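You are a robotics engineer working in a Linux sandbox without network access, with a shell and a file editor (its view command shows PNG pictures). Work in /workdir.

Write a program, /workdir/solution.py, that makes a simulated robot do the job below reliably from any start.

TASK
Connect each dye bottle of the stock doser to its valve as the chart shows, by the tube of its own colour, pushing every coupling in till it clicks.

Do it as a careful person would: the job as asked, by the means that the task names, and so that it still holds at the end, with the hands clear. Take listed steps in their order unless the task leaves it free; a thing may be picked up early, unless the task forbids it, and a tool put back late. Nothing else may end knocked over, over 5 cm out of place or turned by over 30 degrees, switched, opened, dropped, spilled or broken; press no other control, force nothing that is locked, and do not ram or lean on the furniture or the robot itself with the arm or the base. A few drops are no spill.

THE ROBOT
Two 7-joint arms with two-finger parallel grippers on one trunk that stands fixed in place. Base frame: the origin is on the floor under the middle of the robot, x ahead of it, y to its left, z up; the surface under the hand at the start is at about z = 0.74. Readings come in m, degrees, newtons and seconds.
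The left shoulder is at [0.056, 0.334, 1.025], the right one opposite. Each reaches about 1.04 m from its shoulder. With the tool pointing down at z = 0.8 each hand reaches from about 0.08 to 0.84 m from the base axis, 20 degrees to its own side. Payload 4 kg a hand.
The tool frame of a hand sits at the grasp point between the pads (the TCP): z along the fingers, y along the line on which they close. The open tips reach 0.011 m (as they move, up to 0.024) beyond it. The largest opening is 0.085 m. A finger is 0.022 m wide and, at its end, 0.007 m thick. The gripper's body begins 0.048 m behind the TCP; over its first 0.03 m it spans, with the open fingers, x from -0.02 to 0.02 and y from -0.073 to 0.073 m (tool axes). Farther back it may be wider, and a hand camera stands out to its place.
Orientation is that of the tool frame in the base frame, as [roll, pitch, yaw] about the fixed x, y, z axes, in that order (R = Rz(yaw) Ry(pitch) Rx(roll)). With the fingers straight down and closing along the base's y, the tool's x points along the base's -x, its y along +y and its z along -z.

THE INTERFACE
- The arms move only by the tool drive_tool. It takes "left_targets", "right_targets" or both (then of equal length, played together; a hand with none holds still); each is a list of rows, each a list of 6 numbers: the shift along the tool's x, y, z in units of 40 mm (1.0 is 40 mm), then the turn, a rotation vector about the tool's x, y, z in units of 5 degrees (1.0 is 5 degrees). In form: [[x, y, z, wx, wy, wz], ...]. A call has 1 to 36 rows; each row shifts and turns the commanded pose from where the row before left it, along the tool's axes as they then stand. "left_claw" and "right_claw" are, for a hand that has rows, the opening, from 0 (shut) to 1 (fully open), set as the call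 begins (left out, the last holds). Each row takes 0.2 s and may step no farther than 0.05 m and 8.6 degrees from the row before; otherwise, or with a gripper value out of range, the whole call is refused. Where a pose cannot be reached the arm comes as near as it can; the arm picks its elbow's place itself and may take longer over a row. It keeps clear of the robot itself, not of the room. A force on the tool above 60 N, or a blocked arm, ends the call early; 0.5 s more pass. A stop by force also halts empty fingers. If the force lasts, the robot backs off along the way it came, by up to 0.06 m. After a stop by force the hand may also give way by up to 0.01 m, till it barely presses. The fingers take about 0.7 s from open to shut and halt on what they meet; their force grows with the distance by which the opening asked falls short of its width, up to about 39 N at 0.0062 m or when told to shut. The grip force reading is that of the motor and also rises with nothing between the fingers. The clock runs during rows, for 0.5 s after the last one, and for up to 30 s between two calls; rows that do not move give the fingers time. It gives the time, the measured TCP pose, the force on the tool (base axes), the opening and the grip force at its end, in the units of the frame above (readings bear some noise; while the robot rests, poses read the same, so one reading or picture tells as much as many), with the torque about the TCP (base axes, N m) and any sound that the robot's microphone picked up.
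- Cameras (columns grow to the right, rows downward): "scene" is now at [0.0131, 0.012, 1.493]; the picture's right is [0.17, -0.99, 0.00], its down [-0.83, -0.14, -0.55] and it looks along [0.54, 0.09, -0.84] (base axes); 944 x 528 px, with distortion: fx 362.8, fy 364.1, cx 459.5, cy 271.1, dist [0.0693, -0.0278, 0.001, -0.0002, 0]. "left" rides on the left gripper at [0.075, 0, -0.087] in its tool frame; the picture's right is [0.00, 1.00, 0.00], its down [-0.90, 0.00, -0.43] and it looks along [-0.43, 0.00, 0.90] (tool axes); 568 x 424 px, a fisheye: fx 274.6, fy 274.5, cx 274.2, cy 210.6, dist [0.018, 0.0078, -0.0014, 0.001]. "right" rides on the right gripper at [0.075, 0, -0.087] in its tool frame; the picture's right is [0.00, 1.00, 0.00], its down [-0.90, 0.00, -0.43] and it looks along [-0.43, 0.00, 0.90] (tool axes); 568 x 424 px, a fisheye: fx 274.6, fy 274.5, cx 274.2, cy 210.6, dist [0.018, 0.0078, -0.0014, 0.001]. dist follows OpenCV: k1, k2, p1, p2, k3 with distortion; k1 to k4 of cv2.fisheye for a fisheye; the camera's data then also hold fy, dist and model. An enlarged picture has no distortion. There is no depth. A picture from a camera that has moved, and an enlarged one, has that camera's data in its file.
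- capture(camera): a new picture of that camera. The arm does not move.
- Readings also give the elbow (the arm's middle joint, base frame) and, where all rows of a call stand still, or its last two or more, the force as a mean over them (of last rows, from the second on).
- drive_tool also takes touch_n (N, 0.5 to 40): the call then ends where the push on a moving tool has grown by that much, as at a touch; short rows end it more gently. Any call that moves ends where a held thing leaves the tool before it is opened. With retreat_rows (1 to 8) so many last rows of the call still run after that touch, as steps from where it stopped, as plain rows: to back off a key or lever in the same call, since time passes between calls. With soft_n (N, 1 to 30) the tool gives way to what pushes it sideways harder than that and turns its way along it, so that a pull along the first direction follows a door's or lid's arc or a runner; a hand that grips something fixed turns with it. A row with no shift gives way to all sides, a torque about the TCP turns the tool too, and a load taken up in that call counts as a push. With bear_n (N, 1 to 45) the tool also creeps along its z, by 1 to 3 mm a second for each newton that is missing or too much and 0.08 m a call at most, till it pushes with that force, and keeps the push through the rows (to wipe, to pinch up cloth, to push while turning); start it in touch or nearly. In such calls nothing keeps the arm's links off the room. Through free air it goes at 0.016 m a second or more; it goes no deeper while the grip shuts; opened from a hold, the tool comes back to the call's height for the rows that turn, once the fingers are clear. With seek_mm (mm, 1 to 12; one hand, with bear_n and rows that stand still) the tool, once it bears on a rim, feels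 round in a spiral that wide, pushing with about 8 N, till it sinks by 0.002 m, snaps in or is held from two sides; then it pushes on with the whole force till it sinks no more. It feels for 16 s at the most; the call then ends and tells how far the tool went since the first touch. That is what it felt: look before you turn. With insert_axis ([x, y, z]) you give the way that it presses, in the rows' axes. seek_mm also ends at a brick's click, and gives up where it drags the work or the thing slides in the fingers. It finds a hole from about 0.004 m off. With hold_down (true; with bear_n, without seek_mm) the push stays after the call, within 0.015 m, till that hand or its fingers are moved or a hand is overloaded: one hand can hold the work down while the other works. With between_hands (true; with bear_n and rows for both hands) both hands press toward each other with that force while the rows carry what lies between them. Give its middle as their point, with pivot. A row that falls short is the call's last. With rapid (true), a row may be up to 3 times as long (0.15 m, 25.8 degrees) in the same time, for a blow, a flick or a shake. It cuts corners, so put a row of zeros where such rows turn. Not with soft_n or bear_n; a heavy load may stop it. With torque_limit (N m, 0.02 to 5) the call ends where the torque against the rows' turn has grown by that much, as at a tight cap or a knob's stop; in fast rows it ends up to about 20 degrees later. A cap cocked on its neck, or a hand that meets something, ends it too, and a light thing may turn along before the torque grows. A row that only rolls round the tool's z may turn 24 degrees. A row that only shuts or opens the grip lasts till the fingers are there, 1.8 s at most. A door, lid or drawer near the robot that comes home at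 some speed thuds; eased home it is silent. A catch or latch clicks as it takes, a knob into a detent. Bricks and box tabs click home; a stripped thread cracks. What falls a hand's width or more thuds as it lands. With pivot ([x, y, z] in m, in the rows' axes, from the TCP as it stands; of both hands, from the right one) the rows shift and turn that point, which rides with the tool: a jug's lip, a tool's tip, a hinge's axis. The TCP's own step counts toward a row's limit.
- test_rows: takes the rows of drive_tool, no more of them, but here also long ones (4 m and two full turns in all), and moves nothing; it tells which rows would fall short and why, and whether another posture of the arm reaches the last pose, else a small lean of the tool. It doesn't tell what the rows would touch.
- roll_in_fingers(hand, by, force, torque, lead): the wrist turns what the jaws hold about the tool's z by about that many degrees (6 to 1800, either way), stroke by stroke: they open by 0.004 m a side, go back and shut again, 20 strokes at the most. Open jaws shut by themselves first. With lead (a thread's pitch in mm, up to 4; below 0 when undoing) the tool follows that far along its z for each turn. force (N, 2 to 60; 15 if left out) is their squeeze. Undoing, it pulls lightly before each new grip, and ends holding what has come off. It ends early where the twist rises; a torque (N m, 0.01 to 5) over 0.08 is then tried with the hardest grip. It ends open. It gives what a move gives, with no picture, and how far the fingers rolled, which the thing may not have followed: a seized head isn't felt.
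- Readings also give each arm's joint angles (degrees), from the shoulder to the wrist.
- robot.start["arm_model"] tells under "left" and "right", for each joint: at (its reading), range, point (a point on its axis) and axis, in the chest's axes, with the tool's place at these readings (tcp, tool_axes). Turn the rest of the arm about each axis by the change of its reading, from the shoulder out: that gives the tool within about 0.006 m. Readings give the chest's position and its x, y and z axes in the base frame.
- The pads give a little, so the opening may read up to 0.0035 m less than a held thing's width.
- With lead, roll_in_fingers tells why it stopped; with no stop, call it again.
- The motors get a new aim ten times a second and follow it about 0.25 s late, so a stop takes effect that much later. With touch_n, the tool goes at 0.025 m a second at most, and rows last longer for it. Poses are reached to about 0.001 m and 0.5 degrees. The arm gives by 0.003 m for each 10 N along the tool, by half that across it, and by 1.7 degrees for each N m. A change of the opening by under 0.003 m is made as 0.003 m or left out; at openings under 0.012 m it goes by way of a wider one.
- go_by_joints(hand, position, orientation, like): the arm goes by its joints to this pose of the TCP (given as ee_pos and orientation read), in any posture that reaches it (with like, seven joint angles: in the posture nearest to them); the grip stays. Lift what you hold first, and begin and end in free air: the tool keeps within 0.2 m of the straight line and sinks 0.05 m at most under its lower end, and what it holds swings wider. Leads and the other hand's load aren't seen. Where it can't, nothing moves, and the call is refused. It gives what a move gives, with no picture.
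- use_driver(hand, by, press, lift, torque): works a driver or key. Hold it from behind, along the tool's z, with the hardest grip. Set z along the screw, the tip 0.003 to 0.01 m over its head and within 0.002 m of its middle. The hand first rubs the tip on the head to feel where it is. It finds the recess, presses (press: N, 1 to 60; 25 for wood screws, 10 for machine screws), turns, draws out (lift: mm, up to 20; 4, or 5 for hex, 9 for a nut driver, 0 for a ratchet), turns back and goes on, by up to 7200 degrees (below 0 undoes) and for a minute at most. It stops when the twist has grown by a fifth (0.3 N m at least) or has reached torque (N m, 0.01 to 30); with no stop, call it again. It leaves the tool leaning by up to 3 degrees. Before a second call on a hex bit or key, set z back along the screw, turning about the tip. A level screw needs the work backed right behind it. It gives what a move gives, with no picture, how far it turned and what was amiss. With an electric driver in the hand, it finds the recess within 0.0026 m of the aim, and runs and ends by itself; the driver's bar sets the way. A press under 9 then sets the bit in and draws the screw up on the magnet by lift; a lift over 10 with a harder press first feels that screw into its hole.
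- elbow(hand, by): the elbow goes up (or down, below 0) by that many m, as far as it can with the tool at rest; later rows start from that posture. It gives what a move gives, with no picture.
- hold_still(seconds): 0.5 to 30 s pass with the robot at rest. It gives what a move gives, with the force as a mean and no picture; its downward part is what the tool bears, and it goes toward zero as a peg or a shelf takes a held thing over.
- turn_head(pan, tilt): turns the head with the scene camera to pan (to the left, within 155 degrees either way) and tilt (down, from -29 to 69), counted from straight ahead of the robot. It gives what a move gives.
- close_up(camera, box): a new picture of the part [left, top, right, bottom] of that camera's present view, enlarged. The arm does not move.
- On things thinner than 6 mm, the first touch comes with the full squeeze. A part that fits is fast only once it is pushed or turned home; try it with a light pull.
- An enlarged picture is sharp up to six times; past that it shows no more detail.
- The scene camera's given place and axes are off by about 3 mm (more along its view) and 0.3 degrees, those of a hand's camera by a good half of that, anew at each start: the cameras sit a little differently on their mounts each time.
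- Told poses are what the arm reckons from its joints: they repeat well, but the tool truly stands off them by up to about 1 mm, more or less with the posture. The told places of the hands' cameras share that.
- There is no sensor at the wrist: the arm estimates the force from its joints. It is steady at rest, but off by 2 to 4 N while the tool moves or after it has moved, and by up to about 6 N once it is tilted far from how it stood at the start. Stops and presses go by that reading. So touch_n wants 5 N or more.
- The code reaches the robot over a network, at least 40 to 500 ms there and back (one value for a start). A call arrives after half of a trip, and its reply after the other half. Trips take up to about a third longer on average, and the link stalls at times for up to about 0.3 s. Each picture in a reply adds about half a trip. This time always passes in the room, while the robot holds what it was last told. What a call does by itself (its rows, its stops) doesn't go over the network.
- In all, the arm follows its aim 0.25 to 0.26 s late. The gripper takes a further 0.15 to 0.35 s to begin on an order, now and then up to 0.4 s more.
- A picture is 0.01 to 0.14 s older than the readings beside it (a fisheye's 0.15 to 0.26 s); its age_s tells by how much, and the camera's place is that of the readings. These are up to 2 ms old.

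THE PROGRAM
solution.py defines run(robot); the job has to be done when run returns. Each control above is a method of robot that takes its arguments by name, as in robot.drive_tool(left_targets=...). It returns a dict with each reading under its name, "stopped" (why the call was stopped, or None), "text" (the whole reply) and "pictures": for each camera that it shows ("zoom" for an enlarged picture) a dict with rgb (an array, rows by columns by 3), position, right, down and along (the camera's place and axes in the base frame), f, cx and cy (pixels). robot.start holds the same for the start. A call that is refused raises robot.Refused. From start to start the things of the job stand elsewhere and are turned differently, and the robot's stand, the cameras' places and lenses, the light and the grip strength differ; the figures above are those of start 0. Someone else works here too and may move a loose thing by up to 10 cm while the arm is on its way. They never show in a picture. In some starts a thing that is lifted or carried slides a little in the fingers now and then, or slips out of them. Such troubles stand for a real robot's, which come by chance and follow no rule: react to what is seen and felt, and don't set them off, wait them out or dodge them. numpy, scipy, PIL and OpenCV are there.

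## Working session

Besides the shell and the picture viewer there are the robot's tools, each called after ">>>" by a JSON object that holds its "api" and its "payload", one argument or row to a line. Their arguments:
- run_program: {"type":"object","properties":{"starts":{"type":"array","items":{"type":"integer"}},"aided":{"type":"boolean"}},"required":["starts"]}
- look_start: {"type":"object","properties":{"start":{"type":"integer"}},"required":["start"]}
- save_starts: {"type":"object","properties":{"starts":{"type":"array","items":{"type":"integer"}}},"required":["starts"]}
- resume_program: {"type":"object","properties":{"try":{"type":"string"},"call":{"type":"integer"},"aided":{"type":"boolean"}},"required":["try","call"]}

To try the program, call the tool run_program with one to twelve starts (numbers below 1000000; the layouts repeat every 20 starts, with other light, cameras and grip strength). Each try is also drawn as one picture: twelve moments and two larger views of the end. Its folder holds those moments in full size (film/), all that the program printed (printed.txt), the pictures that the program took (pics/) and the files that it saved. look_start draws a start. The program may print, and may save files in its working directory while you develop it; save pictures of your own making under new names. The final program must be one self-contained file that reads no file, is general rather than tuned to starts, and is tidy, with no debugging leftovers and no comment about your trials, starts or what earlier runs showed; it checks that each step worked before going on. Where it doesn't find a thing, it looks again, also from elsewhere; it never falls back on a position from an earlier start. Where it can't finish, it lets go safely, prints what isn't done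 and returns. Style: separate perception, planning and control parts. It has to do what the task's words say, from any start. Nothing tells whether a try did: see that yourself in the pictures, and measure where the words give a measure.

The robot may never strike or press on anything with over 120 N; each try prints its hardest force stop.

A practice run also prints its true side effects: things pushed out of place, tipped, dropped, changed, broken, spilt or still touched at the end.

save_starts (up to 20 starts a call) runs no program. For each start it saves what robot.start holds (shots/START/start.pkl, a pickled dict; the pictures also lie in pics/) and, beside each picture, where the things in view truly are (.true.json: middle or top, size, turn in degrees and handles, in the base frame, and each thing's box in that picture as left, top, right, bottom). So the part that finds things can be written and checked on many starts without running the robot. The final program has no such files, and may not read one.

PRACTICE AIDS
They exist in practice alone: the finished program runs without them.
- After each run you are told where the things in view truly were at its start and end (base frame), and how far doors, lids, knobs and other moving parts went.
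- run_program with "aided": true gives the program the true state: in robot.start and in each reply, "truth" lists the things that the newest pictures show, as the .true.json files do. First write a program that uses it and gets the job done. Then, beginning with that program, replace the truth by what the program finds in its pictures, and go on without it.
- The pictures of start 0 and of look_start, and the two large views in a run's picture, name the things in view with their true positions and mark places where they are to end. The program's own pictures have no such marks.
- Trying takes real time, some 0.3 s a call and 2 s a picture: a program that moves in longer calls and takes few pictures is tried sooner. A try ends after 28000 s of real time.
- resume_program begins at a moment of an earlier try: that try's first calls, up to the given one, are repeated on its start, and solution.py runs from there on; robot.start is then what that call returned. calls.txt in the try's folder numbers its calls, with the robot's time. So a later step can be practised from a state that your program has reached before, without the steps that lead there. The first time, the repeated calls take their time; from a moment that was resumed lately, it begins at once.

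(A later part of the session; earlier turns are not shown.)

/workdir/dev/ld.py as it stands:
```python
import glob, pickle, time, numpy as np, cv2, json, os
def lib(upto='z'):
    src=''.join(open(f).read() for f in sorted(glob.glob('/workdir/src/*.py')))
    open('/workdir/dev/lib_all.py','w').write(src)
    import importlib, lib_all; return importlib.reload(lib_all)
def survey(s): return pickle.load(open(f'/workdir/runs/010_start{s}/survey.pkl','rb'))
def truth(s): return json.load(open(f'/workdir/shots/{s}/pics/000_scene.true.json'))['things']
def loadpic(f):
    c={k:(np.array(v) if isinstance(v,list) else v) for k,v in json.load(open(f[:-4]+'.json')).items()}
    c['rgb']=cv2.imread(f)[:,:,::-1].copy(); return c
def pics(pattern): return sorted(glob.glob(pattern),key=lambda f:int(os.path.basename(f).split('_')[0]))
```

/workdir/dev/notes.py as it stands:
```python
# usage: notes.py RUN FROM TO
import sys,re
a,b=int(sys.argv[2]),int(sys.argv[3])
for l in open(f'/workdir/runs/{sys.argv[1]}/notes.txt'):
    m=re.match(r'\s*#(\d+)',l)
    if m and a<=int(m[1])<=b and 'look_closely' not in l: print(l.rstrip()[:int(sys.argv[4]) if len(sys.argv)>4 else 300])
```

```bash
cd /workdir && cat dev/t_steps.py dev/sv.py dev/brief.py && ls runs | tail -40 && python dev/brief.py '021_*'
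```

```text
# usage: t_steps.py RUN:call ... ; draws the first steps planned at the survey before that call
from ld import *; L=lib()
from collections import Counter
import glob,sys
ims=[]
for a in sys.argv[1:]:
    run,n=a.split(':'); n=int(n); d=f'/workdir/runs/{run.replace(".","_start")}'
    S=pickle.load(open(d+'/states.pkl','rb'))[n]; LOG=[x for x in pickle.load(open(d+'/log.pkl','rb'))[1] if isinstance(x[2],dict)]
    k=sum(len(x[2]['pictures']) for x in LOG[:n]); fs=sorted(f for f in glob.glob(d+'/pics/*.png') if '000_' not in f)[:k]
    f=[f for f in fs if 'zoom' in f and json.load(open(f[:-4]+'.json'))['position'][2]>1.3][-1]
    P=L.Picture(loadpic(f),S['offsets']['scene']); D=L.Doser(*S['doser'])
    v=L.table_view(P,D,S['plugged'],[]); sc=L.read_scene([v],D,S['plugged'])
    steps=L.next_steps(sc,D,S['table'],S['links'],Counter())
    im=np.uint8(v.rgb[:,:,::-1]).copy(); px=lambda p:tuple(np.int32(v.cells(p)))
    cv2.polylines(im,[np.int32(v.cells(np.c_[S['table'][:,0],np.zeros(len(S['table']))]))],True,(0,160,0),1)
    print(a,[(s.key) for s in steps[:5]])
    for s,c in zip(steps[:3],((255,0,255),(0,140,255),(255,200,0))):
        if s.slot: cv2.arrowedLine(im,px(s.piece.centre),px(s.goal),c,1,tipLength=.05); continue
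        p=L.resting_places(s,sc,D,S['table'],s.goal,[s.piece.heading])[0]
        cv2.arrowedLine(im,px(s.piece.centre),px(p.centre),c,2,tipLength=.1); cv2.circle(im,px(s.goal),4,c,1)
    im=np.ascontiguousarray(im[::-1,::-1][110:580,80:880]); im=cv2.resize(im,None,fx=.8,fy=.8,interpolation=cv2.INTER_AREA); cv2.putText(im,a,(4,16),0,.55,(255,0,255),2); ims.append(im)
ims+=[ims[0]*0]*(-len(ims)%3); cv2.imwrite('/workdir/view/t.png',np.vstack([np.hstack(ims[i:i+3]) for i in range(0,len(ims),3)]))
# usage: sv.py COLS WIDTH RUN:call,call ... ; the last survey picture before each call (after it, with a trailing +)
import sys; from ld import *
cols,w=map(int,sys.argv[1:3]); ims=[]
for a in sys.argv[3:]:
    run,idx=a.split(':'); d=f'/workdir/runs/{run.replace(".","_start")}'
    LOG=[x for x in pickle.load(open(d+'/log.pkl','rb'))[1] if isinstance(x[2],dict)]
    files=[f for f in pics(d+'/pics/*zoom*.png') if json.load(open(f[:-4]+'.json'))['position'][2]>1.3]
    calls=[i for i,x in enumerate(LOG) if x[0]=='close_up' and x[1]['camera']=='scene']
    for n in idx.split(','):
        k=max(j for j,i in enumerate(calls) if i<int(n)); im=cv2.imread(files[k]); im=im[:int(im.shape[0]*.9),:int(im.shape[1]*.86)]
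        h=int(w*.6); s=min(w/im.shape[1],h/im.shape[0]); im=cv2.resize(im,None,fx=s,fy=s,interpolation=cv2.INTER_AREA); c=np.zeros((h,w,3),np.uint8); c[:im.shape[0],:im.shape[1]]=im[:h,:w]
        cv2.putText(c,f'{run}:{n}',(4,h-8),0,.55,(255,0,255),2); ims.append(c)
ims+=[ims[0]*0]*(-len(ims)%cols); cv2.imwrite('/workdir/view/t.png',np.vstack([np.hstack(ims[i:i+cols]) for i in range(0,len(ims),cols)]))
# usage: brief.py RUNGLOB ; one short line for each start
import sys,glob,re
for d in sorted(glob.glob(f'/workdir/runs/{sys.argv[1]}'),key=lambda d:(d.split('_')[0],int(d.split('start')[1]))):
    out=[]
    try: lines=open(d+'/notes.txt').read().split('\n')
    except Exception: print(d,'no notes'); continue
    n=0;t='';told=None;d0=dl=None
    for l in lines:
        m=re.search(r'survey\[\].*plugged \[(.*?)\] (.*)',l)
        if m:
            n+=1; p=len(m[1].split(',')) if m[1] else 0; k=m[2].count('(')
            if p+k!=8: out.append(f'<s{n}: {p}+{k}>')
        m=re.search(r'^#\d+-(\d+).*choose_hand\[<(\w+) (\w+)\(.*? (\S+)>\] -> (.*)',l)
        if m:
            c=m[5].strip(' []').split(); told=None
            sl={'0.21':'B','0.158':'B','0.106':'B','0.054':'B','None':''}.get(m[4],'V')
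            out.append(f'| {n}#{m[1]} {m[2] if m[2]!="plug" else ""}{m[3][:3]}{sl} '+('NONE' if c[0]=='None' else c[0][0]+'%.0f'%float(c[1].split(',')[3])+('' if c[1].endswith(',0.0)') else '~')+('' if c[-1]=='True' or not sl else '(via)')))
        m=re.search(r'choose_grasp.*-> G\(r(.*?),.*c(.*?)\)',l)
        if m and (m[1]!='8.5' or float(m[2])>1): out.append({'8.5':'body','3.0':'pin','2.5':'tube'}[m[1]]+m[2][:3])
        m=re.search(r' (\w+)\[.*TROUBLE (.*?) (P\(|$)',l+' ')
        if m and m[2]!=told: told=m[2]; out.append('!'+re.sub(r'the |coupling |fingers ','',m[2])[:32].strip())
        m=re.search(r'push_home.* peak(\S+) gap(\S+)',l)
        if m: out.append(f'p{m[1]}'+('NOCLICK' if 'NOCLICK' in l else ''))
        m=re.search(r'^#(\d+)-.* hold_doser',l)
        if m: out.append(f'| #{m[1]} HOLD')
        m=re.search(r'^#(\d+)-(\d+) withdraw',l)
        if m and int(m[2])-int(m[1])>6: out.append('HOOK%d'%(int(m[2])-int(m[1])))
        if " leave_in" in l and "NOCLICK" in l: pass
        if 'first touch' in l: out.append('SEEK')
        if 'thud' in l: out.append('THUD')
        if re.search(r' lay_down\[.*-> None',l): out.append('laid')
        m=re.search(r' t(\d+)\.\d',l)
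        if m: t=m[1]
        if 'doser truth' in l:
            c,y=eval(l.split('truth')[1]); d0=d0 or (c,y); d1=(c,y); dl=dl or c
            if max(abs(a-b) for a,b in zip(c,dl))>0.0045: dl=c; out.append('DOSER%.0f'%(1e3*((c[0]-d0[0][0])**2+(c[1]-d0[0][1])**2)**.5))
    print('==',d.split('/')[-1],f't={t}',' '.join(out)); print('   ',open(d+'/printed.txt').read().strip().split('\n')[-1][:200])
018_start1
018_start10
018_start11
018_start13
018_start15
018_start17
018_start18
018_start19
018_start3
018_start4
018_start5
018_start7
019_start10
020_start21
020_start22
020_start23
020_start24
020_start26
020_start28
020_start29
020_start30
020_start32
020_start35
020_start36
020_start37
021_start40
021_start41
021_start45
021_start47
021_start49
021_start51
021_start52
021_start53
021_start54
021_start55
021_start58
021_start59
022_start47
023_start45
024_start49
== 021_start40 t=1998 | 1#20 blaV r-90 body1.1 p22 | 2#63 blaB r-83 p21 | 3#107 yelV r-94 SEEK p30NOCLICK | 4#157 yelV r-242 !yellow is not where it was seen | 5#174 yelV r-92 SEEK p29NOCLICK | 6#221 yelV r-68 body2.4 !did not shut cleanly on yellow t !did not shut cleanly on yellow t | 7#241 yelV r-61 body3.3 !did not shut cleanly on yellow t !did not shut cleanly on yellow t | 8#261 drawyel r-50 !there is no room for at yellow t | 9#276 yelV r-239 !yellow is not where it was seen | 10#293 yelV r-67 !yellow is not where it was seen | 11#308 drawyel r-61 !there is no room for at yellow t | 12#323 bluB l86 p21 | 13#364 bluV l102 p22 | 14#407 yelV r-142 !yellow is not where it was seen | 15#422 yelV r40 body4.6 laid | 16#445 yelV l67 p19 | 17#488 yelB l-47 !yellow is not where it was seen | 18#507 yelB l-45 !yellow is not where it was seen | 19#526 drawyel r72 !there is no room for at yellow t | 20#545 yelB l-44 !yellow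 is not where it was seen | 21#564 yelB l-45 !yellow is not where it was seen | 22#583 drawyel r72 tube3.3 laid | 23#606 yelB l224 tube2.2 laid | 24#631 yelB l228 SEEK DOSER5 DOSER10 DOSER15 p26NOCLICK | #689 HOLD p36NOCLICK !yellow did not go home laid | 26#730 yelB l0 tube3.2 !left arm was stopped: stopped in !left arm was stopped: stopped in !left arm was stopped: stopped in | 27#755 drawyel r-30 tube2.1 !right arm was stopped: stopped i !right arm was stopped: stopped i laid | 28#781 shelterred l92 pin1.5 laid | 29#804 yelB l43 !yellow is not where it was seen | 30#819 shelterred l94 laid
    Not done: the red tube at its bottle, the red tube at its valve, the yellow tube at its bottle.
== 021_start41 t=995 | 1#16 blaV r-94 body1.1 p26 | 2#59 blaB r-89 p19 | 3#100 clearblu l106 pin1.5 !left arm was stopped: stopped in !left arm was stopped: stopped in !left arm was stopped: stopped in | 4#125 yelB l-16 body1.1 SEEK p18 | 5#162 yelV r-66 p20 | 6#203 bluB l104 pin1.5 laid | 7#226 bluB l134 p19 | 8#263 bluV r-194 p28NOCLICK | #306 HOLD p17 | 10#329 redB l114 SEEK p19 | 11#370 redV l112 SEEK DOSER5 DOSER10 p25NOCLICK | #419 HOLD p21NOCLICK !red did not go home laid | 13#446 redV r-46 p18
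    All four tubes are connected.
== 021_start45 t=2723 | 1#16 blaV r-89 SEEK p17 | 2#52 blaB l-76 SEEK p28NOCLICK !black did not go home !black did not go home laid | 3#93 blaB l-36 SEEK p21 | 4#132 yelV r-94 SEEK p20 | 5#169 yelB l-89 SEEK p22 | 6#205 bluB l87 SEEK p22 | 7#245 bluV l88 SEEK p28NOCLICK | #287 HOLD p18 | 9#311 shelterred l92 !there is no room for at red tube | 10#333 redB l94 pin1.9 laid | 11#356 redB l89 SEEK p21 <s12: 7+0> | 12#404 findred r10 tube2.1 laid <s13: 7+0> | 13#438 findred r7 tube2.1 laid <s14: 7+0> | 14#469 findred r15 tube2.1 laid <s15: 7+0> | 15#503 findred r16 tube2.1 laid <s16: 7+0> | 16#534 findred r16 tube2.1 laid <s17: 7+0> | 17#568 findred r16 tube2.1 laid <s18: 7+0> | 18#599 findred r16 tube2.1 laid <s19: 7+0> | 19#633 findred r16 tube2.1 laid <s20: 7+0> | 20#667 findred r16 tube2.1 laid <s21: 7+0> | 21#698 findred r16 tube2.1 laid <s22: 7+0> | 22#732 findred r15 tube2.1 laid <s23: 7+0> | 23#763 findred r16 tube2.1 laid <s24: 7+0> | 24#797 findred r16 tube2.1 laid <s25: 7+0> | 25#831 findred r16 tube2.1 laid <s26: 7+0> | 26#865 findred r16 tube2.1 laid <s27: 7+0> | 27#896 findred r17 tube2.1 laid <s28: 7+0> | 28#930 findred r16 tube2.1 laid <s29: 7+0> | 29#961 findred r16 tube2.1 laid <s30: 7+0> | 30#995 findred r15 tube2.1 laid <s31: 7+0>
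    Not done: the red tube at its valve.
== 021_start47 t=1315 | 1#17 blaV r-48 SEEK p29NOCLICK DOSER12 !black did not go home !black did not go home DOSER18 !right arm was stopped: stopped i | 2#60 blaV r-64 SEEK p24 | 3#99 blaB r-26 tube2.1 !right arm was stopped: stopped i !right arm was stopped: stopped i !right arm was stopped: stopped i | 4#124 blaB r-229 !did not shut cleanly on black tu !did not shut cleanly on black tu | 5#146 drawbla r-43 !there is no room for at black tu | 6#161 blaB r-52 tube3.4 !right arm was stopped: stopped i !right arm was stopped: stopped i !right arm was stopped: stopped i | 7#186 yelV r-101 pin2.1 laid | 8#209 yelV r-101 SEEK p24 | 9#245 yelB r-95 p24 | 10#286 blaB r-68 !there is no room for at black tu | 11#301 drawbla r-50 tube2.1 !right arm was stopped: stopped i !right arm was stopped: stopped i laid | 12#330 blaB r-269 !black is not where it was seen | 13#347 blaB r-81 !there is no room for at black tu | 14#362 bluB l90 p23 | 15#402 bluV r88 SEEK p19 <s16: 5+2> | 16#448 findbla r42 !there is no room for at black tu | 17#474 blaB NONE | 17#475 shelterred r108 pin1.7 laid | 18#510 blaB NONE | 18#511 shelterred r-237 laid | 19#548 drawbla l64 !there is no room for at black tu | 20#574 blaB NONE | 20#578 redV r-244 SEEK p23 | 21#631 blaB NONE | 21#633 redB r-197~ tube2.1 laid | 22#668 blaB NONE | 22#670 redB r-158~ p17 | 23#715 blaB NONE | 23#720 drawbla NONE
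    Not done: the black tube at its bottle.
== 021_start49 t=1145 | 1#16 blaV r-80 p21 | 2#55 blaB r-68 p28NOCLICK | #95 HOLD p16 | 4#119 yelV r-107 SEEK p23 | 5#156 yelB r-116 SEEK p19 | 6#196 bluB l88 tube2.5 laid | 7#219 bluB l90 tube2.5 laid | 8#242 bluB l90 p22 | 9#289 bluV r-266 p19 | 10#333 shelterred r-249 body1.2 laid | 11#358 shelterred r-217 tube2.5 laid | 12#383 redB l108 p21 | 13#428 redV r-195 tube2.5 laid | 14#452 redV r-224 p16
    All four tubes are connected.
== 021_start51 t=1084 | 1#17 blaV r-90 p26 | 2#56 blaB r-86 p20 | 3#93 yelV r-75 pin1.9 laid | 4#116 yelV r-74 p23 | 5#154 yelB l-77 p16 | 6#192 bluB l88 p16 | 7#231 bluV l90 p26 | 8#272 redV r40 pin2.3 !did not shut cleanly on red tube !did not shut cleanly on red tube | 9#292 redB l87 p19 | 10#333 redV r46 !there is no room for at red tube | 11#348 redV r46 body4.4 !did not shut cleanly on red tube !did not shut cleanly on red tube | 12#368 drawred r-54 !there is no room for at red tube | 13#383 redV r24 body1.4 SEEK p28NOCLICK !red did not go home !red did not go home laid | 14#423 redV r-54 SEEK p22
    All four tubes are connected.
== 021_start52 t=1832 | 1#17 blaV r-89 p17 | 2#56 blaB r-84 p16 | 3#95 yelV r-90 p20 | 4#135 yelB l-78~ p16 | 5#174 bluB l85 p19 | 6#215 bluV r-271~ p21 | 7#257 shelterred l87 laid | 8#280 shelterred l88 laid | 9#303 redB l67 p18 <s10: 7+0> | 10#350 findred l-32 tube2.1 !left arm was stopped: stopped in !left arm was stopped: stopped in laid <s11: 7+0> | 11#384 findred l-41 tube2.1 !left arm was stopped: stopped in !left arm was stopped: stopped in laid <s12: 7+0> | 12#421 findred l-44 !there is no room for at red tube <s13: 7+0> | 13#450 findred l-44 !there is no room for at red tube <s14: 7+0> | 14#480 findred l-44 !there is no room for at red tube <s15: 7+0> | 15#509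 findred l-44 !there is no room for at red tube <s16: 7+0> | 16#538 findred l-44 !there is no room for at red tube <s17: 7+0> | 17#567 findred l-42 !there is no room for at red tube <s18: 7+0> | 18#596 findred l-42 !there is no room for at red tube <s19: 7+0> | 19#625 findred l-44 !there is no room for at red tube <s20: 7+0> | 20#654 findred l-44 !there is no room for at red tube <s21: 7+0> | 21#684 findred l-44 !there is no room for at red tube <s22: 7+0> | 22#713 findred l-42 !there is no room for at red tube <s23: 7+0> | 23#742 findred l-42 !there is no room for at red tube <s24: 7+0> | 24#771 findred l-42 !there is no room for at red tube <s25: 7+0> | 25#800 findred l-42 !there is no room for at red tube <s26: 7+0> | 26#829 findred l-42 !there is no room for at red tube <s27: 7+0> | 27#858 findred l-42 !there is no room for at red tube <s28: 7+0> | 28#887 findred l-42 !there is no room for at red tube <s29: 7+0> | 29#916 findred l-42 !there is no room for at red tube <s30: 7+0> | 30#945 findred l-42 !there is no room for at red tube <s31: 7+0>
    Not done: the red tube at its valve.
== 021_start53 t=2076 | 1#17 blaV r-103 pin1.9 laid | 2#40 blaV r-112 pin2.2 laid | 3#63 blaV r-113 p19 | 4#102 blaB r-103 p20 | 5#141 yelV r-90 p17 | 6#179 yelB r-92 p19 | 7#219 bluB l85 SEEK p16 | 8#261 bluV r-268 p20 | 9#302 shelterred l92 body1.4 laid | 10#325 shelterred l92 laid | 11#348 redB l78 SEEK p20 <s12: 7+0> | 12#396 findred l-19 tube2.1 !left arm was stopped: stopped in !left arm was stopped: stopped in !left arm was stopped: stopped in <s13: 7+0> | 13#429 findred l-18 !there is no room for at red tube <s14: 7+0> | 14#452 findred r-15~ !there is no room for at red tube <s15: 7+0> | 15#476 findred r-16~ !there is no room for at red tube <s16: 7+0> | 16#500 findred r-15~ !there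 is no room for at red tube <s17: 7+0> | 17#524 findred r-15~ !there is no room for at red tube <s18: 7+0> | 18#548 findred r-15~ !there is no room for at red tube <s19: 7+0> | 19#573 findred r-15~ !there is no room for at red tube <s20: 7+0> | 20#597 findred r-15~ !there is no room for at red tube <s21: 7+0> | 21#621 findred r-16~ !there is no room for at red tube <s22: 7+0> | 22#645 findred r-16~ !there is no room for at red tube <s23: 7+0> | 23#669 findred r-15~ !there is no room for at red tube <s24: 7+0> | 24#693 findred r-15~ !there is no room for at red tube <s25: 7+0> | 25#717 findred r-15~ !there is no room for at red tube <s26: 7+0> | 26#741 findred r-15~ !there is no room for at red tube <s27: 7+0> | 27#765 findred r-16~ !there is no room for at red tube <s28: 7+0> | 28#789 findred r-15~ !there is no room for at red tube <s29: 7+0> | 29#813 findred r-15~ !there is no room for at red tube <s30: 7+0> | 30#837 findred r-15~ !there is no room for at red tube <s31: 7+0>
    Not done: the red tube at its valve.
== 021_start54 t=676 | 1#18 blaV r-104 p19 | 2#57 blaB r-90 p18 | 3#98 yelV r-66 body1.0 p17 | 4#138 yelB r-81~ p23 | 5#180 bluB l90 p21 | 6#221 bluV r88 p18 | 7#259 redB l99 pin1.7 laid | 8#282 redB l91 p26 | 9#323 redV r-238 p19
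    All four tubes are connected.
== 021_start55 t=1507 | 1#16 blaV r-88 p17 | 2#54 blaB r-92 p18 | 3#92 clearblu l58 tube2.5 laid | 4#115 yelV r-74 p15 | 5#152 yelB r-87 p24 | 6#191 bluB l72 pin1.5 laid | 7#214 bluB l68 p17 | 8#260 bluV r-262 p20 | 9#300 redV r-1 body1.2 p17 | 10#339 redB l61 tube2.5 laid | 11#362 redB l74 tube2.5 laid | 12#385 redB l75 tube2.5 laid | 13#408 redB l75 tube2.5 laid | 14#431 redB l79 pin2.2 laid | 15#454 redB l79 pin2.2 laid | 16#477 redB l82 tube2.5 laid | 17#503 drawred l76 tube2.5 laid | 18#527 redB r-188 !red is not where it was seen | 19#543 redB r-188 !red is not where it was seen | 20#559 drawred r-7 tube2.4 laid | 21#584 redB r-15 pin1.5 laid | 22#607 redB r-32 p20
    All four tubes are connected.
== 021_start58 t=1058 | 1#16 blaB r-82 p17 | 2#55 blaV r-111 body2.9 !landed on something beside black !landed on something beside black | 3#74 blaV r-107 pin2.5 laid | 4#98 blaV r-101 p17 | 5#137 yelV r-102 !there is no room for at yellow t | 6#152 yelV r-105 body1.0 p15 | 7#191 yelB r-143 !there is no room for at yellow t | 8#206 yelB r-144 body4.4 !right arm was stopped: stopped i !right arm was stopped: stopped i !right arm was stopped: stopped i | 9#230 drawyel r52 !there is no room for at yellow t | 10#245 yelB r-90 p17 | 11#285 bluB l114 SEEK p25 | 12#329 bluV r-249 p22 | 13#373 shelterred r87 laid | 14#397 redB l78 p23 | 15#440 redV r-254 p19
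    All four tubes are connected.
== 021_start59 t=936 | 1#17 blaV r-84 pin1.8 laid | 2#40 blaV r-88 pin1.5 laid | 3#63 blaV r-92 p19 | 4#100 blaB r-88 SEEK p20 | 5#138 yelV r-78 pin2.1 laid | 6#161 yelV r-76 p22 | 7#200 yelB l-80~ !left hand did not reach its goal | 8#209 yelB l-80~ p25 | 9#249 bluB l87 p22 | 10#292 bluV r-275~ p22 | 11#331 redV r16~ tube3.0 laid | 12#354 shelterred l84 laid | 13#377 redV r-83 SEEK p24 | 14#413 redB l72 p18
    All four tubes are connected.
```

```bash
cd /workdir && python dev/notes.py 021_start55 300 560 220 | grep -E "survey|do\[|pick|lay_down" | head -70
```

```text
#311-315 pick[right G(r8.5,d4.0,l-2,r22,o26,c1.23)] -> None P(0.5596,-0.1493,0.7853,-3.3,-1.9) w0.0167 g41.9 F[-0.8, -1.4, 2.6] t684.6 err(4.2,-1.0,-1.6,tilt81,dip9)
#300-335 do[<plug red(0.569,-0.146,0.7485,-1,0,s1.34) -0.1615> right [P(0.5698,-0.0858,0.8650,-0.8,0.0) P(0.6390,-0.1467,0.8650,-0.8,0.0) P(0.5682,-0.2057,0.8650,-0.8,0.0)] True] -> None
#337-338 survey[] -> None plugged [-0.2095, -0.1615, -0.1135, -0.0655, 0.054, 0.106, 0.158] red(0.518,-0.022,0.7485,61,0,s1.45)L102
#350-354 pick[left G(r2.5,d2.0,l-0,r0,o15,c2.53)] -> None P(0.4949,-0.0694,0.7645,64.3,-0.0) w0.0037 g41.9 F[0.3, 2.4, 2.1] t760.0 err(-53.6,2.4,-6.5,tilt90,dip0)
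#354-358 lay_down[left [ 0.5195 -0.0221  0.7408] [64.16]] -> None P(0.5017,-0.0481,0.7714,64.3,1.1) w0.0136 g0.0 F[0.2, 1.6, 1.7] t766.8
#339-358 do[<plug red(0.518,-0.022,0.7485,61,0,s1.45) 0.21> left [P(0.4654,0.0071,0.8650,60.8,0.0) P(0.5520,0.0388,0.8650,60.8,0.0) P(0.5701,-0.0516,0.8650,60.8,0.0)] True] -> None
#360-361 survey[] -> None plugged [-0.2095, -0.1615, -0.1135, -0.0655, 0.054, 0.106, 0.158] red(0.522,0.003,0.7485,74,0,s1.40)L99
#373-377 pick[left G(r2.5,d2.0,l-0,r0,o15,c2.53)] -> None P(0.5081,-0.0477,0.7651,72.6,-0.2) w0.0037 g41.9 F[-0.7, 1.1, 1.1] t821.2 err(-52.9,-1.0,-6.5,tilt90,dip0)
#377-381 lay_down[left [0.5228 0.0034 0.741 ] [72.73]] -> None P(0.5087,-0.0443,0.7708,72.7,1.6) w0.0136 g0.1 F[-1.2, -0.2, 2.6] t827.5
#362-381 do[<plug red(0.522,0.003,0.7485,74,0,s1.40) 0.21> left [P(0.4639,0.0198,0.8650,73.8,0.0) P(0.5411,0.0702,0.8650,73.8,0.0) P(0.5791,-0.0138,0.8650,73.8,0.0)] True] -> None
#383-384 survey[] -> None plugged [-0.2095, -0.1615, -0.1135, -0.0655, 0.054, 0.106, 0.158] red(0.523,0.007,0.7485,75,0,s1.40)L99
#396-400 pick[left G(r2.5,d2.0,l0,r0,o15,c2.53)] -> None P(0.5109,-0.0441,0.7642,74.1,0.1) w0.0031 g41.9 F[-1.5, 0.5, 2.5] t879.0 err(-53.1,-1.0,-6.5,tilt90,dip-0)
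#400-404 lay_down[left [0.5236 0.0069 0.7402] [73.83]] -> None P(0.5103,-0.0448,0.7712,74.2,2.3) w0.0133 g0.0 F[0.5, 1.6, 1.9] t885.2
#385-404 do[<plug red(0.523,0.007,0.7485,75,0,s1.40) 0.21> left [P(0.4645,0.0223,0.8650,75.2,0.0) P(0.5403,0.0747,0.8650,75.2,0.0) P(0.5805,-0.0083,0.8650,75.2,0.0)] True] -> None
#406-407 survey[] -> None plugged [-0.2095, -0.1615, -0.1135, -0.0655, 0.054, 0.106, 0.158] red(0.523,0.007,0.7485,75,0,s1.38)L99
#419-423 pick[left G(r2.5,d2.0,l0,r0,o15,c2.53)] -> None P(0.5123,-0.0448,0.7640,73.8,0.2) w0.0031 g41.4 F[-2.3, 0.9, 2.6] t939.8 err(-53.4,-1.7,-6.5,tilt90,dip-0)
#423-427 lay_down[left [0.5246 0.0073 0.7405] [73.75]] -> None P(0.5080,-0.0218,0.7707,73.8,2.0) w0.0133 g0.0 F[-1.3, 0.5, 1.7] t946.5
#408-427 do[<plug red(0.523,0.007,0.7485,75,0,s1.38) 0.21> left [P(0.4654,0.0228,0.8650,74.8,0.0) P(0.5417,0.0745,0.8650,74.8,0.0) P(0.5812,-0.0088,0.8650,74.8,0.0)] True] -> None
#429-430 survey[] -> None plugged [-0.2095, -0.1615, -0.1135, -0.0655, 0.054, 0.106, 0.158] red(0.521,0.029,0.7485,79,0,s1.39)L49
#442-446 pick[left G(r3.0,d1.0,l1,r0,o16,c2.20)] -> None P(0.5271,0.0591,0.7649,80.6,1.1) w0.0061 g39.8 F[0.9, 2.0, 2.5] t999.1 err(31.4,0.9,-7.2,tilt90,dip-1)
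#446-450 lay_down[left [0.5222 0.0293 0.7411] [80.38]] -> None P(0.5388,0.0803,0.7718,80.5,0.1) w0.016 g0.0 F[-1.4, 1.4, -0.8] t1006.3
#431-450 do[<plug red(0.521,0.029,0.7485,79,0,s1.39) 0.21> left [P(0.4623,0.0399,0.8650,79.2,0.0) P(0.5343,0.0975,0.8650,79.2,0.0) P(0.5802,0.0176,0.8650,79.2,0.0)] True] -> None
#452-453 survey[] -> None plugged [-0.2095, -0.1615, -0.1135, -0.0655, 0.054, 0.106, 0.158] red(0.533,0.039,0.7485,79,0,s1.38)L47
#465-469 pick[left G(r3.0,d1.0,l2,r0,o16,c2.20)] -> None P(0.5398,0.0686,0.7654,80.9,1.6) w0.0061 g40.7 F[-1.6, 0.0, -0.9] t1052.6 err(31.4,0.8,-5.1,tilt90,dip-2)
#469-473 lay_down[left [0.5345 0.0392 0.7414] [81.12]] -> None P(0.5372,0.0914,0.7714,81.3,-0.6) w0.016 g0.0 F[0.2, 2.0, 1.2] t1059.5
#454-473 do[<plug red(0.533,0.039,0.7485,79,0,s1.38) 0.21> left [P(0.4743,0.0497,0.8650,79.2,0.0) P(0.5463,0.1073,0.8650,79.2,0.0) P(0.5922,0.0273,0.8650,79.2,0.0)] True] -> None
#475-476 survey[] -> None plugged [-0.2095, -0.1615, -0.1135, -0.0655, 0.054, 0.106, 0.158] red(0.534,0.054,0.7485,82,0,s1.36)L48
#488-492 pick[left G(r2.5,d2.0,l0,r0,o15,c2.53)] -> None P(0.5279,0.0031,0.7650,78.4,-0.1) w0.0031 g42.1 F[-0.8, 1.6, 2.2] t1105.6 err(-51.4,-3.4,-6.5,tilt90,dip-0)
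#492-496 lay_down[left [0.5349 0.0548 0.7402] [78.29]] -> None P(0.5230,0.0048,0.7740,78.4,-0.8) w0.0133 g0.0 F[-0.7, 1.7, 0.5] t1115.6
#477-496 do[<plug red(0.534,0.054,0.7485,82,0,s1.36) 0.21> left [P(0.4746,0.0616,0.8650,82.2,0.0) P(0.5435,0.1229,0.8650,82.2,0.0) P(0.5935,0.0454,0.8650,82.2,0.0)] True] -> None
#498-499 survey[] -> None plugged [-0.2095, -0.1615, -0.1135, -0.0655, 0.054, 0.106, 0.158] red(0.533,0.054,0.7485,82,0,s1.38)L48
#514-518 pick[left G(r2.5,d2.0,l-0,r0,o15,c2.53)] -> None P(0.5193,-0.0375,0.7642,78.6,-0.2) w0.0041 g41.8 F[0.3, -0.3, 1.3] t1165.2 err(-92.0,-4.0,-6.5,tilt90,dip0)
#518-522 lay_down[left [ 0.4749 -0.3845  0.74  ] [78.86]] -> None P(0.4047,-0.2852,0.7699,79.1,-0.5) w0.0139 g0.1 F[-1.4, 1.2, 0.8] t1185.6
#503-522 do[<draw red(0.521,-0.012,0.7485,76,0,s0.00) None> left [P(0.4629,0.0024,0.8650,76.2,0.0) P(0.5379,0.0561,0.8650,76.2,0.0) P(0.5795,-0.0261,0.8650,76.2,0.0)] False] -> None
#525-526 survey[] -> None plugged [-0.2095, -0.1615, -0.1135, -0.0655, 0.054, 0.106, 0.158] red(0.281,-0.122,0.7485,172,0,s1.11)L39
#527-537 do[<plug red(0.281,-0.122,0.7485,172,0,s1.11) 0.21> right [P(0.2732,-0.1820,0.8650,-187.8,0.0) P(0.2119,-0.1131,0.8650,-187.8,0.0) P(0.2894,-0.0630,0.8650,-187.8,0.0)] True] TROUBLE the red coupling is not where
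#541-542 survey[] -> None plugged [-0.2095, -0.1615, -0.1135, -0.0655, 0.054, 0.106, 0.158] red(0.281,-0.122,0.7485,172,0,s1.12)L39
#543-553 do[<plug red(0.281,-0.122,0.7485,172,0,s1.12) 0.21> right [P(0.2732,-0.1820,0.8650,-187.8,0.0) P(0.2119,-0.1131,0.8650,-187.8,0.0) P(0.2894,-0.0630,0.8650,-187.8,0.0)] True] TROUBLE the red coupling is not where
#557-558 survey[] -> None plugged [-0.2095, -0.1615, -0.1135, -0.0655, 0.054, 0.106, 0.158] red(0.281,-0.122,0.7485,172,0,s1.12)L39
#559-580 do[<draw red(0.347,-0.133,0.7485,-7,0,s0.00) None> right [P(0.3540,-0.0730,0.8650,-7.0,0.0) P(0.4162,-0.1411,0.8650,-7.0,0.0) P(0.3394,-0.1921,0.8650,-7.0,0.0)] False] -> None
```

```bash
cd /workdir && python dev/sv.py 3 560 021.55:300,339,385,431,503,527,584,607,650
```

```text
(no output)
```

View /workdir/view/t.png

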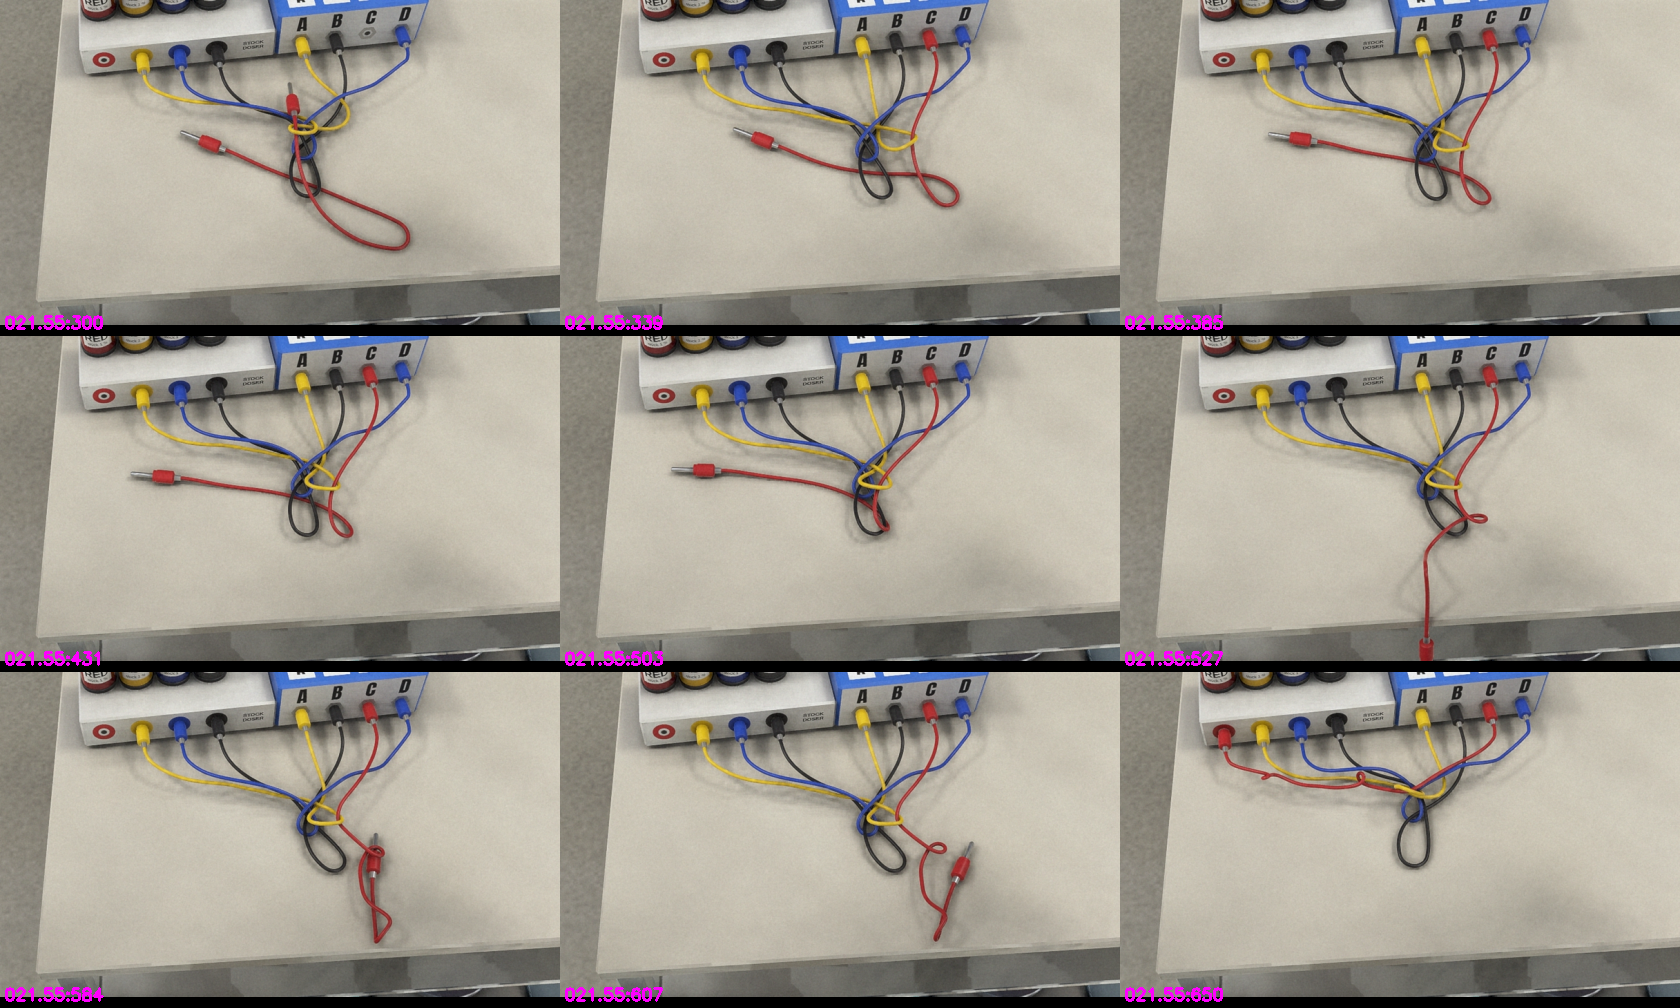

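```bash
cd /workdir/dev && cat lk.py ld.py && cat t_cal.py t_herr.py t_depth.py | head -80
```

```text
from ld import *; import re, sys
from scipy.spatial.transform import Rotation as R
def looks(L,pat,colour=None):
    for d in sorted(glob.glob(f'/workdir/runs/{pat}')):
        st,LOG=pickle.load(open(d+'/log.pkl','rb')); LOG=[x for x in LOG if isinstance(x[2],dict)]; N=open(d+'/notes.txt').read(); S=pickle.load(open(d+'/states.pkl','rb'))
        files=[f for f in sorted(glob.glob(d+'/pics/*.png')) if ('left' in f or 'right' in f) and '000_' not in f]
        pos=np.array([json.load(open(f[:-4]+'.json'))['position'] for f in files])
        for l in N.split('\n'):
            m=re.match(r'#(\d+)-(\d+) look_closely\[(\w+) (\w+)\((.*?),s(.*?)\)',l)
            if not m or 'TROUBLE' in l or (colour and m[4]!=colour): continue
            a,b,hand=int(m[1]),int(m[2]),m[3]; x,y,z,h,dip=eval(m[5]); s=S[a]; ps=[]; T={}
            for i in range(a,b):
                if LOG[i][0]!='capture': continue
                q=LOG[i-1][2]; A=R.from_euler('xyz',q[hand+'_orientation'],degrees=True).as_matrix()
                meta=LOG[i][2]['pictures'][hand]; dd=np.linalg.norm(pos-np.array(meta['position']),axis=1)
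                f=files[int(np.argmin(dd))]
                ps.append((f,A@s['offsets'][hand],np.array(q[hand+'_ee_pos'])+L.FINGERS@A.T))
                T.update({(t['name'],tuple(t['centre'])):t for t in LOG[i][2].get('truth',[]) if 'coupling' in t['name']})
            seen=(L.Coupling if float(m[6])>0 else L.Piece)(m[4],np.array([x,y,z]),float(h))
            yield dict(tag=d.split('/')[-1].replace('_start','.')+f'#{a}',hand=hand,doser=L.Doser(*s['doser']),plugged=s['plugged'],seen=seen,pics=ps,truth=list(T.values()))
def close(L,k):
    V=[L.TableView(L.Picture(loadpic(f),o),k['seen'].centre,0.115,0.0006,[g,*L.doser_blockers(k['doser'],())]) for f,o,g in k['pics']]
    return L.CloseView(V,k['seen'].centre)
def tile(ims,n,path='/workdir/view/t.png'):
    ims=ims+[ims[0]*0]*(-len(ims)%n); cv2.imwrite(path,np.vstack([np.hstack(ims[i:i+n]) for i in range(0,len(ims),n)]))
def surveys(L,pat):
    for d in sorted(glob.glob(f'/workdir/runs/{pat}')):
        st,LOG=pickle.load(open(d+'/log.pkl','rb')); LOG=[x for x in LOG if isinstance(x[2],dict)]; S=pickle.load(open(d+'/states.pkl','rb'))
        files=[f for f in pics(d+'/pics/*zoom*.png')]
        calls=[i for i,x in enumerate(LOG) if x[0]=='close_up']
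        if len(files)!=len(calls): print(d,'MISMATCH',len(files),len(calls)); continue
        F=dict(zip(calls,files)); seen=set()
        for n,s in sorted(S.items()):
            i=max(i for i in calls if i<n and LOG[i][1]['camera']=='scene')
            if i in seen: continue
            seen.add(i); T=[t for t in LOG[i][2].get('truth',[]) if 'coupling' in t['name']]
            yield dict(tag=d.split('/')[-1].replace('_start','.')+f'#{n}',doser=L.Doser(*s['doser']),plugged=s['plugged'],file=F[i],off=s['offsets']['scene'],truth=T)
def view(L,k): return L.table_view(L.Picture(loadpic(k['file']),k['off']),k['doser'],k['plugged'],[])
def holds(L,pat):
    for d in sorted(glob.glob(f'/workdir/runs/{pat}')):
        st,LOG=pickle.load(open(d+'/log.pkl','rb')); LOG=[x for x in LOG if isinstance(x[2],dict)]
        files=pics(d+'/pics/*zoom*.png'); calls=[i for i,x in enumerate(LOG) if x[0]=='close_up']
        if len(files)!=len(calls): print(d,'MISMATCH',len(files),len(calls)); continue
        F=dict(zip(calls,files))
        for l in open(d+'/notes.txt'):
            m=re.search(r'#(\d+)-(\d+) check_hold\[(\w+) H\((.*?)\) (\w+)\].*geo err\((.*?)\) new',l)
            if not m: continue
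            i=int(m[2])-1; h=m[3]; q=LOG[i-1][2]; A=R.from_euler('xyz',q[h+'_orientation'],degrees=True).as_matrix()
            hd=L.heading_of(A[:,1])-90; lean,roll=np.degrees(np.arcsin([A[:,2]@L.unit(hd),A[2,1]]))
            P=L.Pose(np.array(q[h+'_ee_pos']),hd,lean,roll); x,z,ln=eval(m[4]); g=[float(re.sub('[a-z]','',x)) for x in m[6].split(',')]
            pic=L.Picture(loadpic(F[i])); pic.position=pic.position+L.camera_aside(pic,P)*P.axes[:,1]
            yield dict(tag=d.split('/')[-1].replace('_start','.')+f'#{i}',pic=pic,pose=P,hold=L.Hold(np.array([x,0,z])/1e3,ln),colour=m[5],ahead=-g[0],dip=90-g[3]-g[4],gz=g[2],hand=h)
import glob, pickle, time, numpy as np, cv2, json, os
def lib(upto='z'):
    src=''.join(open(f).read() for f in sorted(glob.glob('/workdir/src/*.py')))
    open('/workdir/dev/lib_all.py','w').write(src)
    import importlib, lib_all; return importlib.reload(lib_all)
def survey(s): return pickle.load(open(f'/workdir/runs/010_start{s}/survey.pkl','rb'))
def truth(s): return json.load(open(f'/workdir/shots/{s}/pics/000_scene.true.json'))['things']
def loadpic(f):
    c={k:(np.array(v) if isinstance(v,list) else v) for k,v in json.load(open(f[:-4]+'.json')).items()}
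    c['rgb']=cv2.imread(f)[:,:,::-1].copy(); return c
def pics(pattern): return sorted(glob.glob(pattern),key=lambda f:int(os.path.basename(f).split('_')[0]))
from ld import *
import sys
L=lib()
from scipy.spatial.transform import Rotation as R
def pose_of(r,h):
    A=R.from_euler('xyz',r[h+'_orientation'],degrees=True).as_matrix()
    hd=L.heading_of(A[:,1])-90; lean=np.degrees(np.arctan2(A[:,2]@L.unit(hd),-A[2,2]))
    return L.Pose(np.array(r[h+'_ee_pos']),hd,lean),A
for s in (0,3,5,6,7,8):
    d=f'/workdir/runs/012_start{s}'
    st,log=pickle.load(open(d+'/log.pkl','rb'))
    T=[t for t in st['truth'] if t['name']=='stock doser'][0]
    hd=T['yaw']+90; D=L.Doser(*(np.array(T['centre'])-0.06*L.unit(hd))[:2],hd)
    zs=sorted(glob.glob(d+'/pics/*zoom*.png')); k=0; last=st; off={}
    print('start',s)
    for n,kw,r in log:
        if n=='drive_tool': last=r
        if n=='close_up':
            f=zs[k]; k+=1; h=kw['camera']
            if h=='scene': continue
            data=loadpic(f); P,A=pose_of(last,h); w=last[h+'_width']
            raw=L.camera_offset(L.Picture(data),P,w)
            if h not in off: off[h]=raw
            o=off[h]; sight=np.array([-0.064,0,0.111]); sight/=np.linalg.norm(sight)
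            o2=o-sight*(o@sight)
            out=[]
            for oo in (0*o,o,o2):
                pic=L.Picture(data,A@oo)
                sl=[x for x in L.SLOTS if abs(D.local(P.position)[0]-x)<0.03]
                F,c=L.fit_doser([pic],D,sl,0.012)
                e=np.mean([D.local(F.socket(x))-D.local(D.socket(x)) for x in sl],0)
                out.append(f'{e[0]*1e3:5.1f} {e[1]*1e3:5.1f} ({c})')
            print(f'  {h:5s} O={D.local(P.position)[1]:.3f} w={w} raw={np.round(raw*1e3,1)}',' | '.join(out))
import re,glob,sys,numpy as np
R=[]
for g_ in sys.argv[1:]:
  for d in sorted(glob.glob('/workdir/runs/'+g_)):
    L=open(d+'/notes.txt').read().split('\n')
    for i,l in enumerate(L):
        m=re.search(r'#(\d+).*check_hold\[(\w+) H\(.*?\) (\w+)\].*geo err\((.*?)\) new err\((.*?)\) read \[(.*?)\]',l)
        if not m: continue
        p=lambda s:[float(re.sub('[a-z]','',x)) for x in s.split(',')]
        g=p(m[4]); rd=list(map(float,m[6].split()))
        a,dd=rd[:2]
        if len(rd)==2:
            a=a/0.25 if abs(a)<=0.001 else a+0.003*np.sign(a); dd=dd/.85-450*np.clip(a,-.004,.004)
        R.append((d[-11:],m[1],m[2][0],m[3],g[0],g[2],90-g[3]-g[4],a*1e3,dd))
A=np.array([r[4:] for r in R]); np.save('/tmp/herr.npy',A)
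import pickle; pickle.dump(R,open('/tmp/herr.pkl','wb'))
last=None
for r in R:
    if r[0]!=last: print('\n'+r[0],end=': '); last=r[0]
    print('%s%s[a%.0f d%.0f|%.0f %.0f]'%(r[2],r[3][:3],-r[4],r[6],r[7],r[8]),end=' ')
import pickle,glob,sys,numpy as np
tab={}
for d in sorted(glob.glob(f'/workdir/runs/{sys.argv[1]}')):
    LOG=[x for x in pickle.load(open(d+'/log.pkl','rb'))[1] if isinstance(x[2],dict)]
    i=0
    while i<len(LOG):
        if 'pivot' in LOG[i][1]:
            j=i
            while j<len(LOG) and 'pivot' in LOG[j][1]: j+=1
            h='left' if 'left_targets' in LOG[i][1] else 'right'
            P=np.array([LOG[k][2][h+'_ee_pos'] for k in range(i-1,j-1)]); F=-np.array([LOG[k][2][h+'_contact_force'][0] for k in range(i-1,j-1)])
            click=any('snap' in LOG[k][2]['text'] for k in range(i,j))
            if click and j-i>8:
                dep=np.linalg.norm(P[:,:2]-P[-1,:2],axis=1)*1e3
                for a,f in zip(dep,F): tab.setdefault(int(a//2)*2,[]).append(f)
                tab.setdefault('start',[]).append(dep[0])
            i=j
        else: i+=1
print('travel from entered to click',np.percentile(tab.pop('start'),[0,5,25,50,75,95,100]).round(1))
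for k in sorted(tab,reverse=True): print(k,len(tab[k]),np.percentile(tab[k],[5,50,90,100]).round(0))
```

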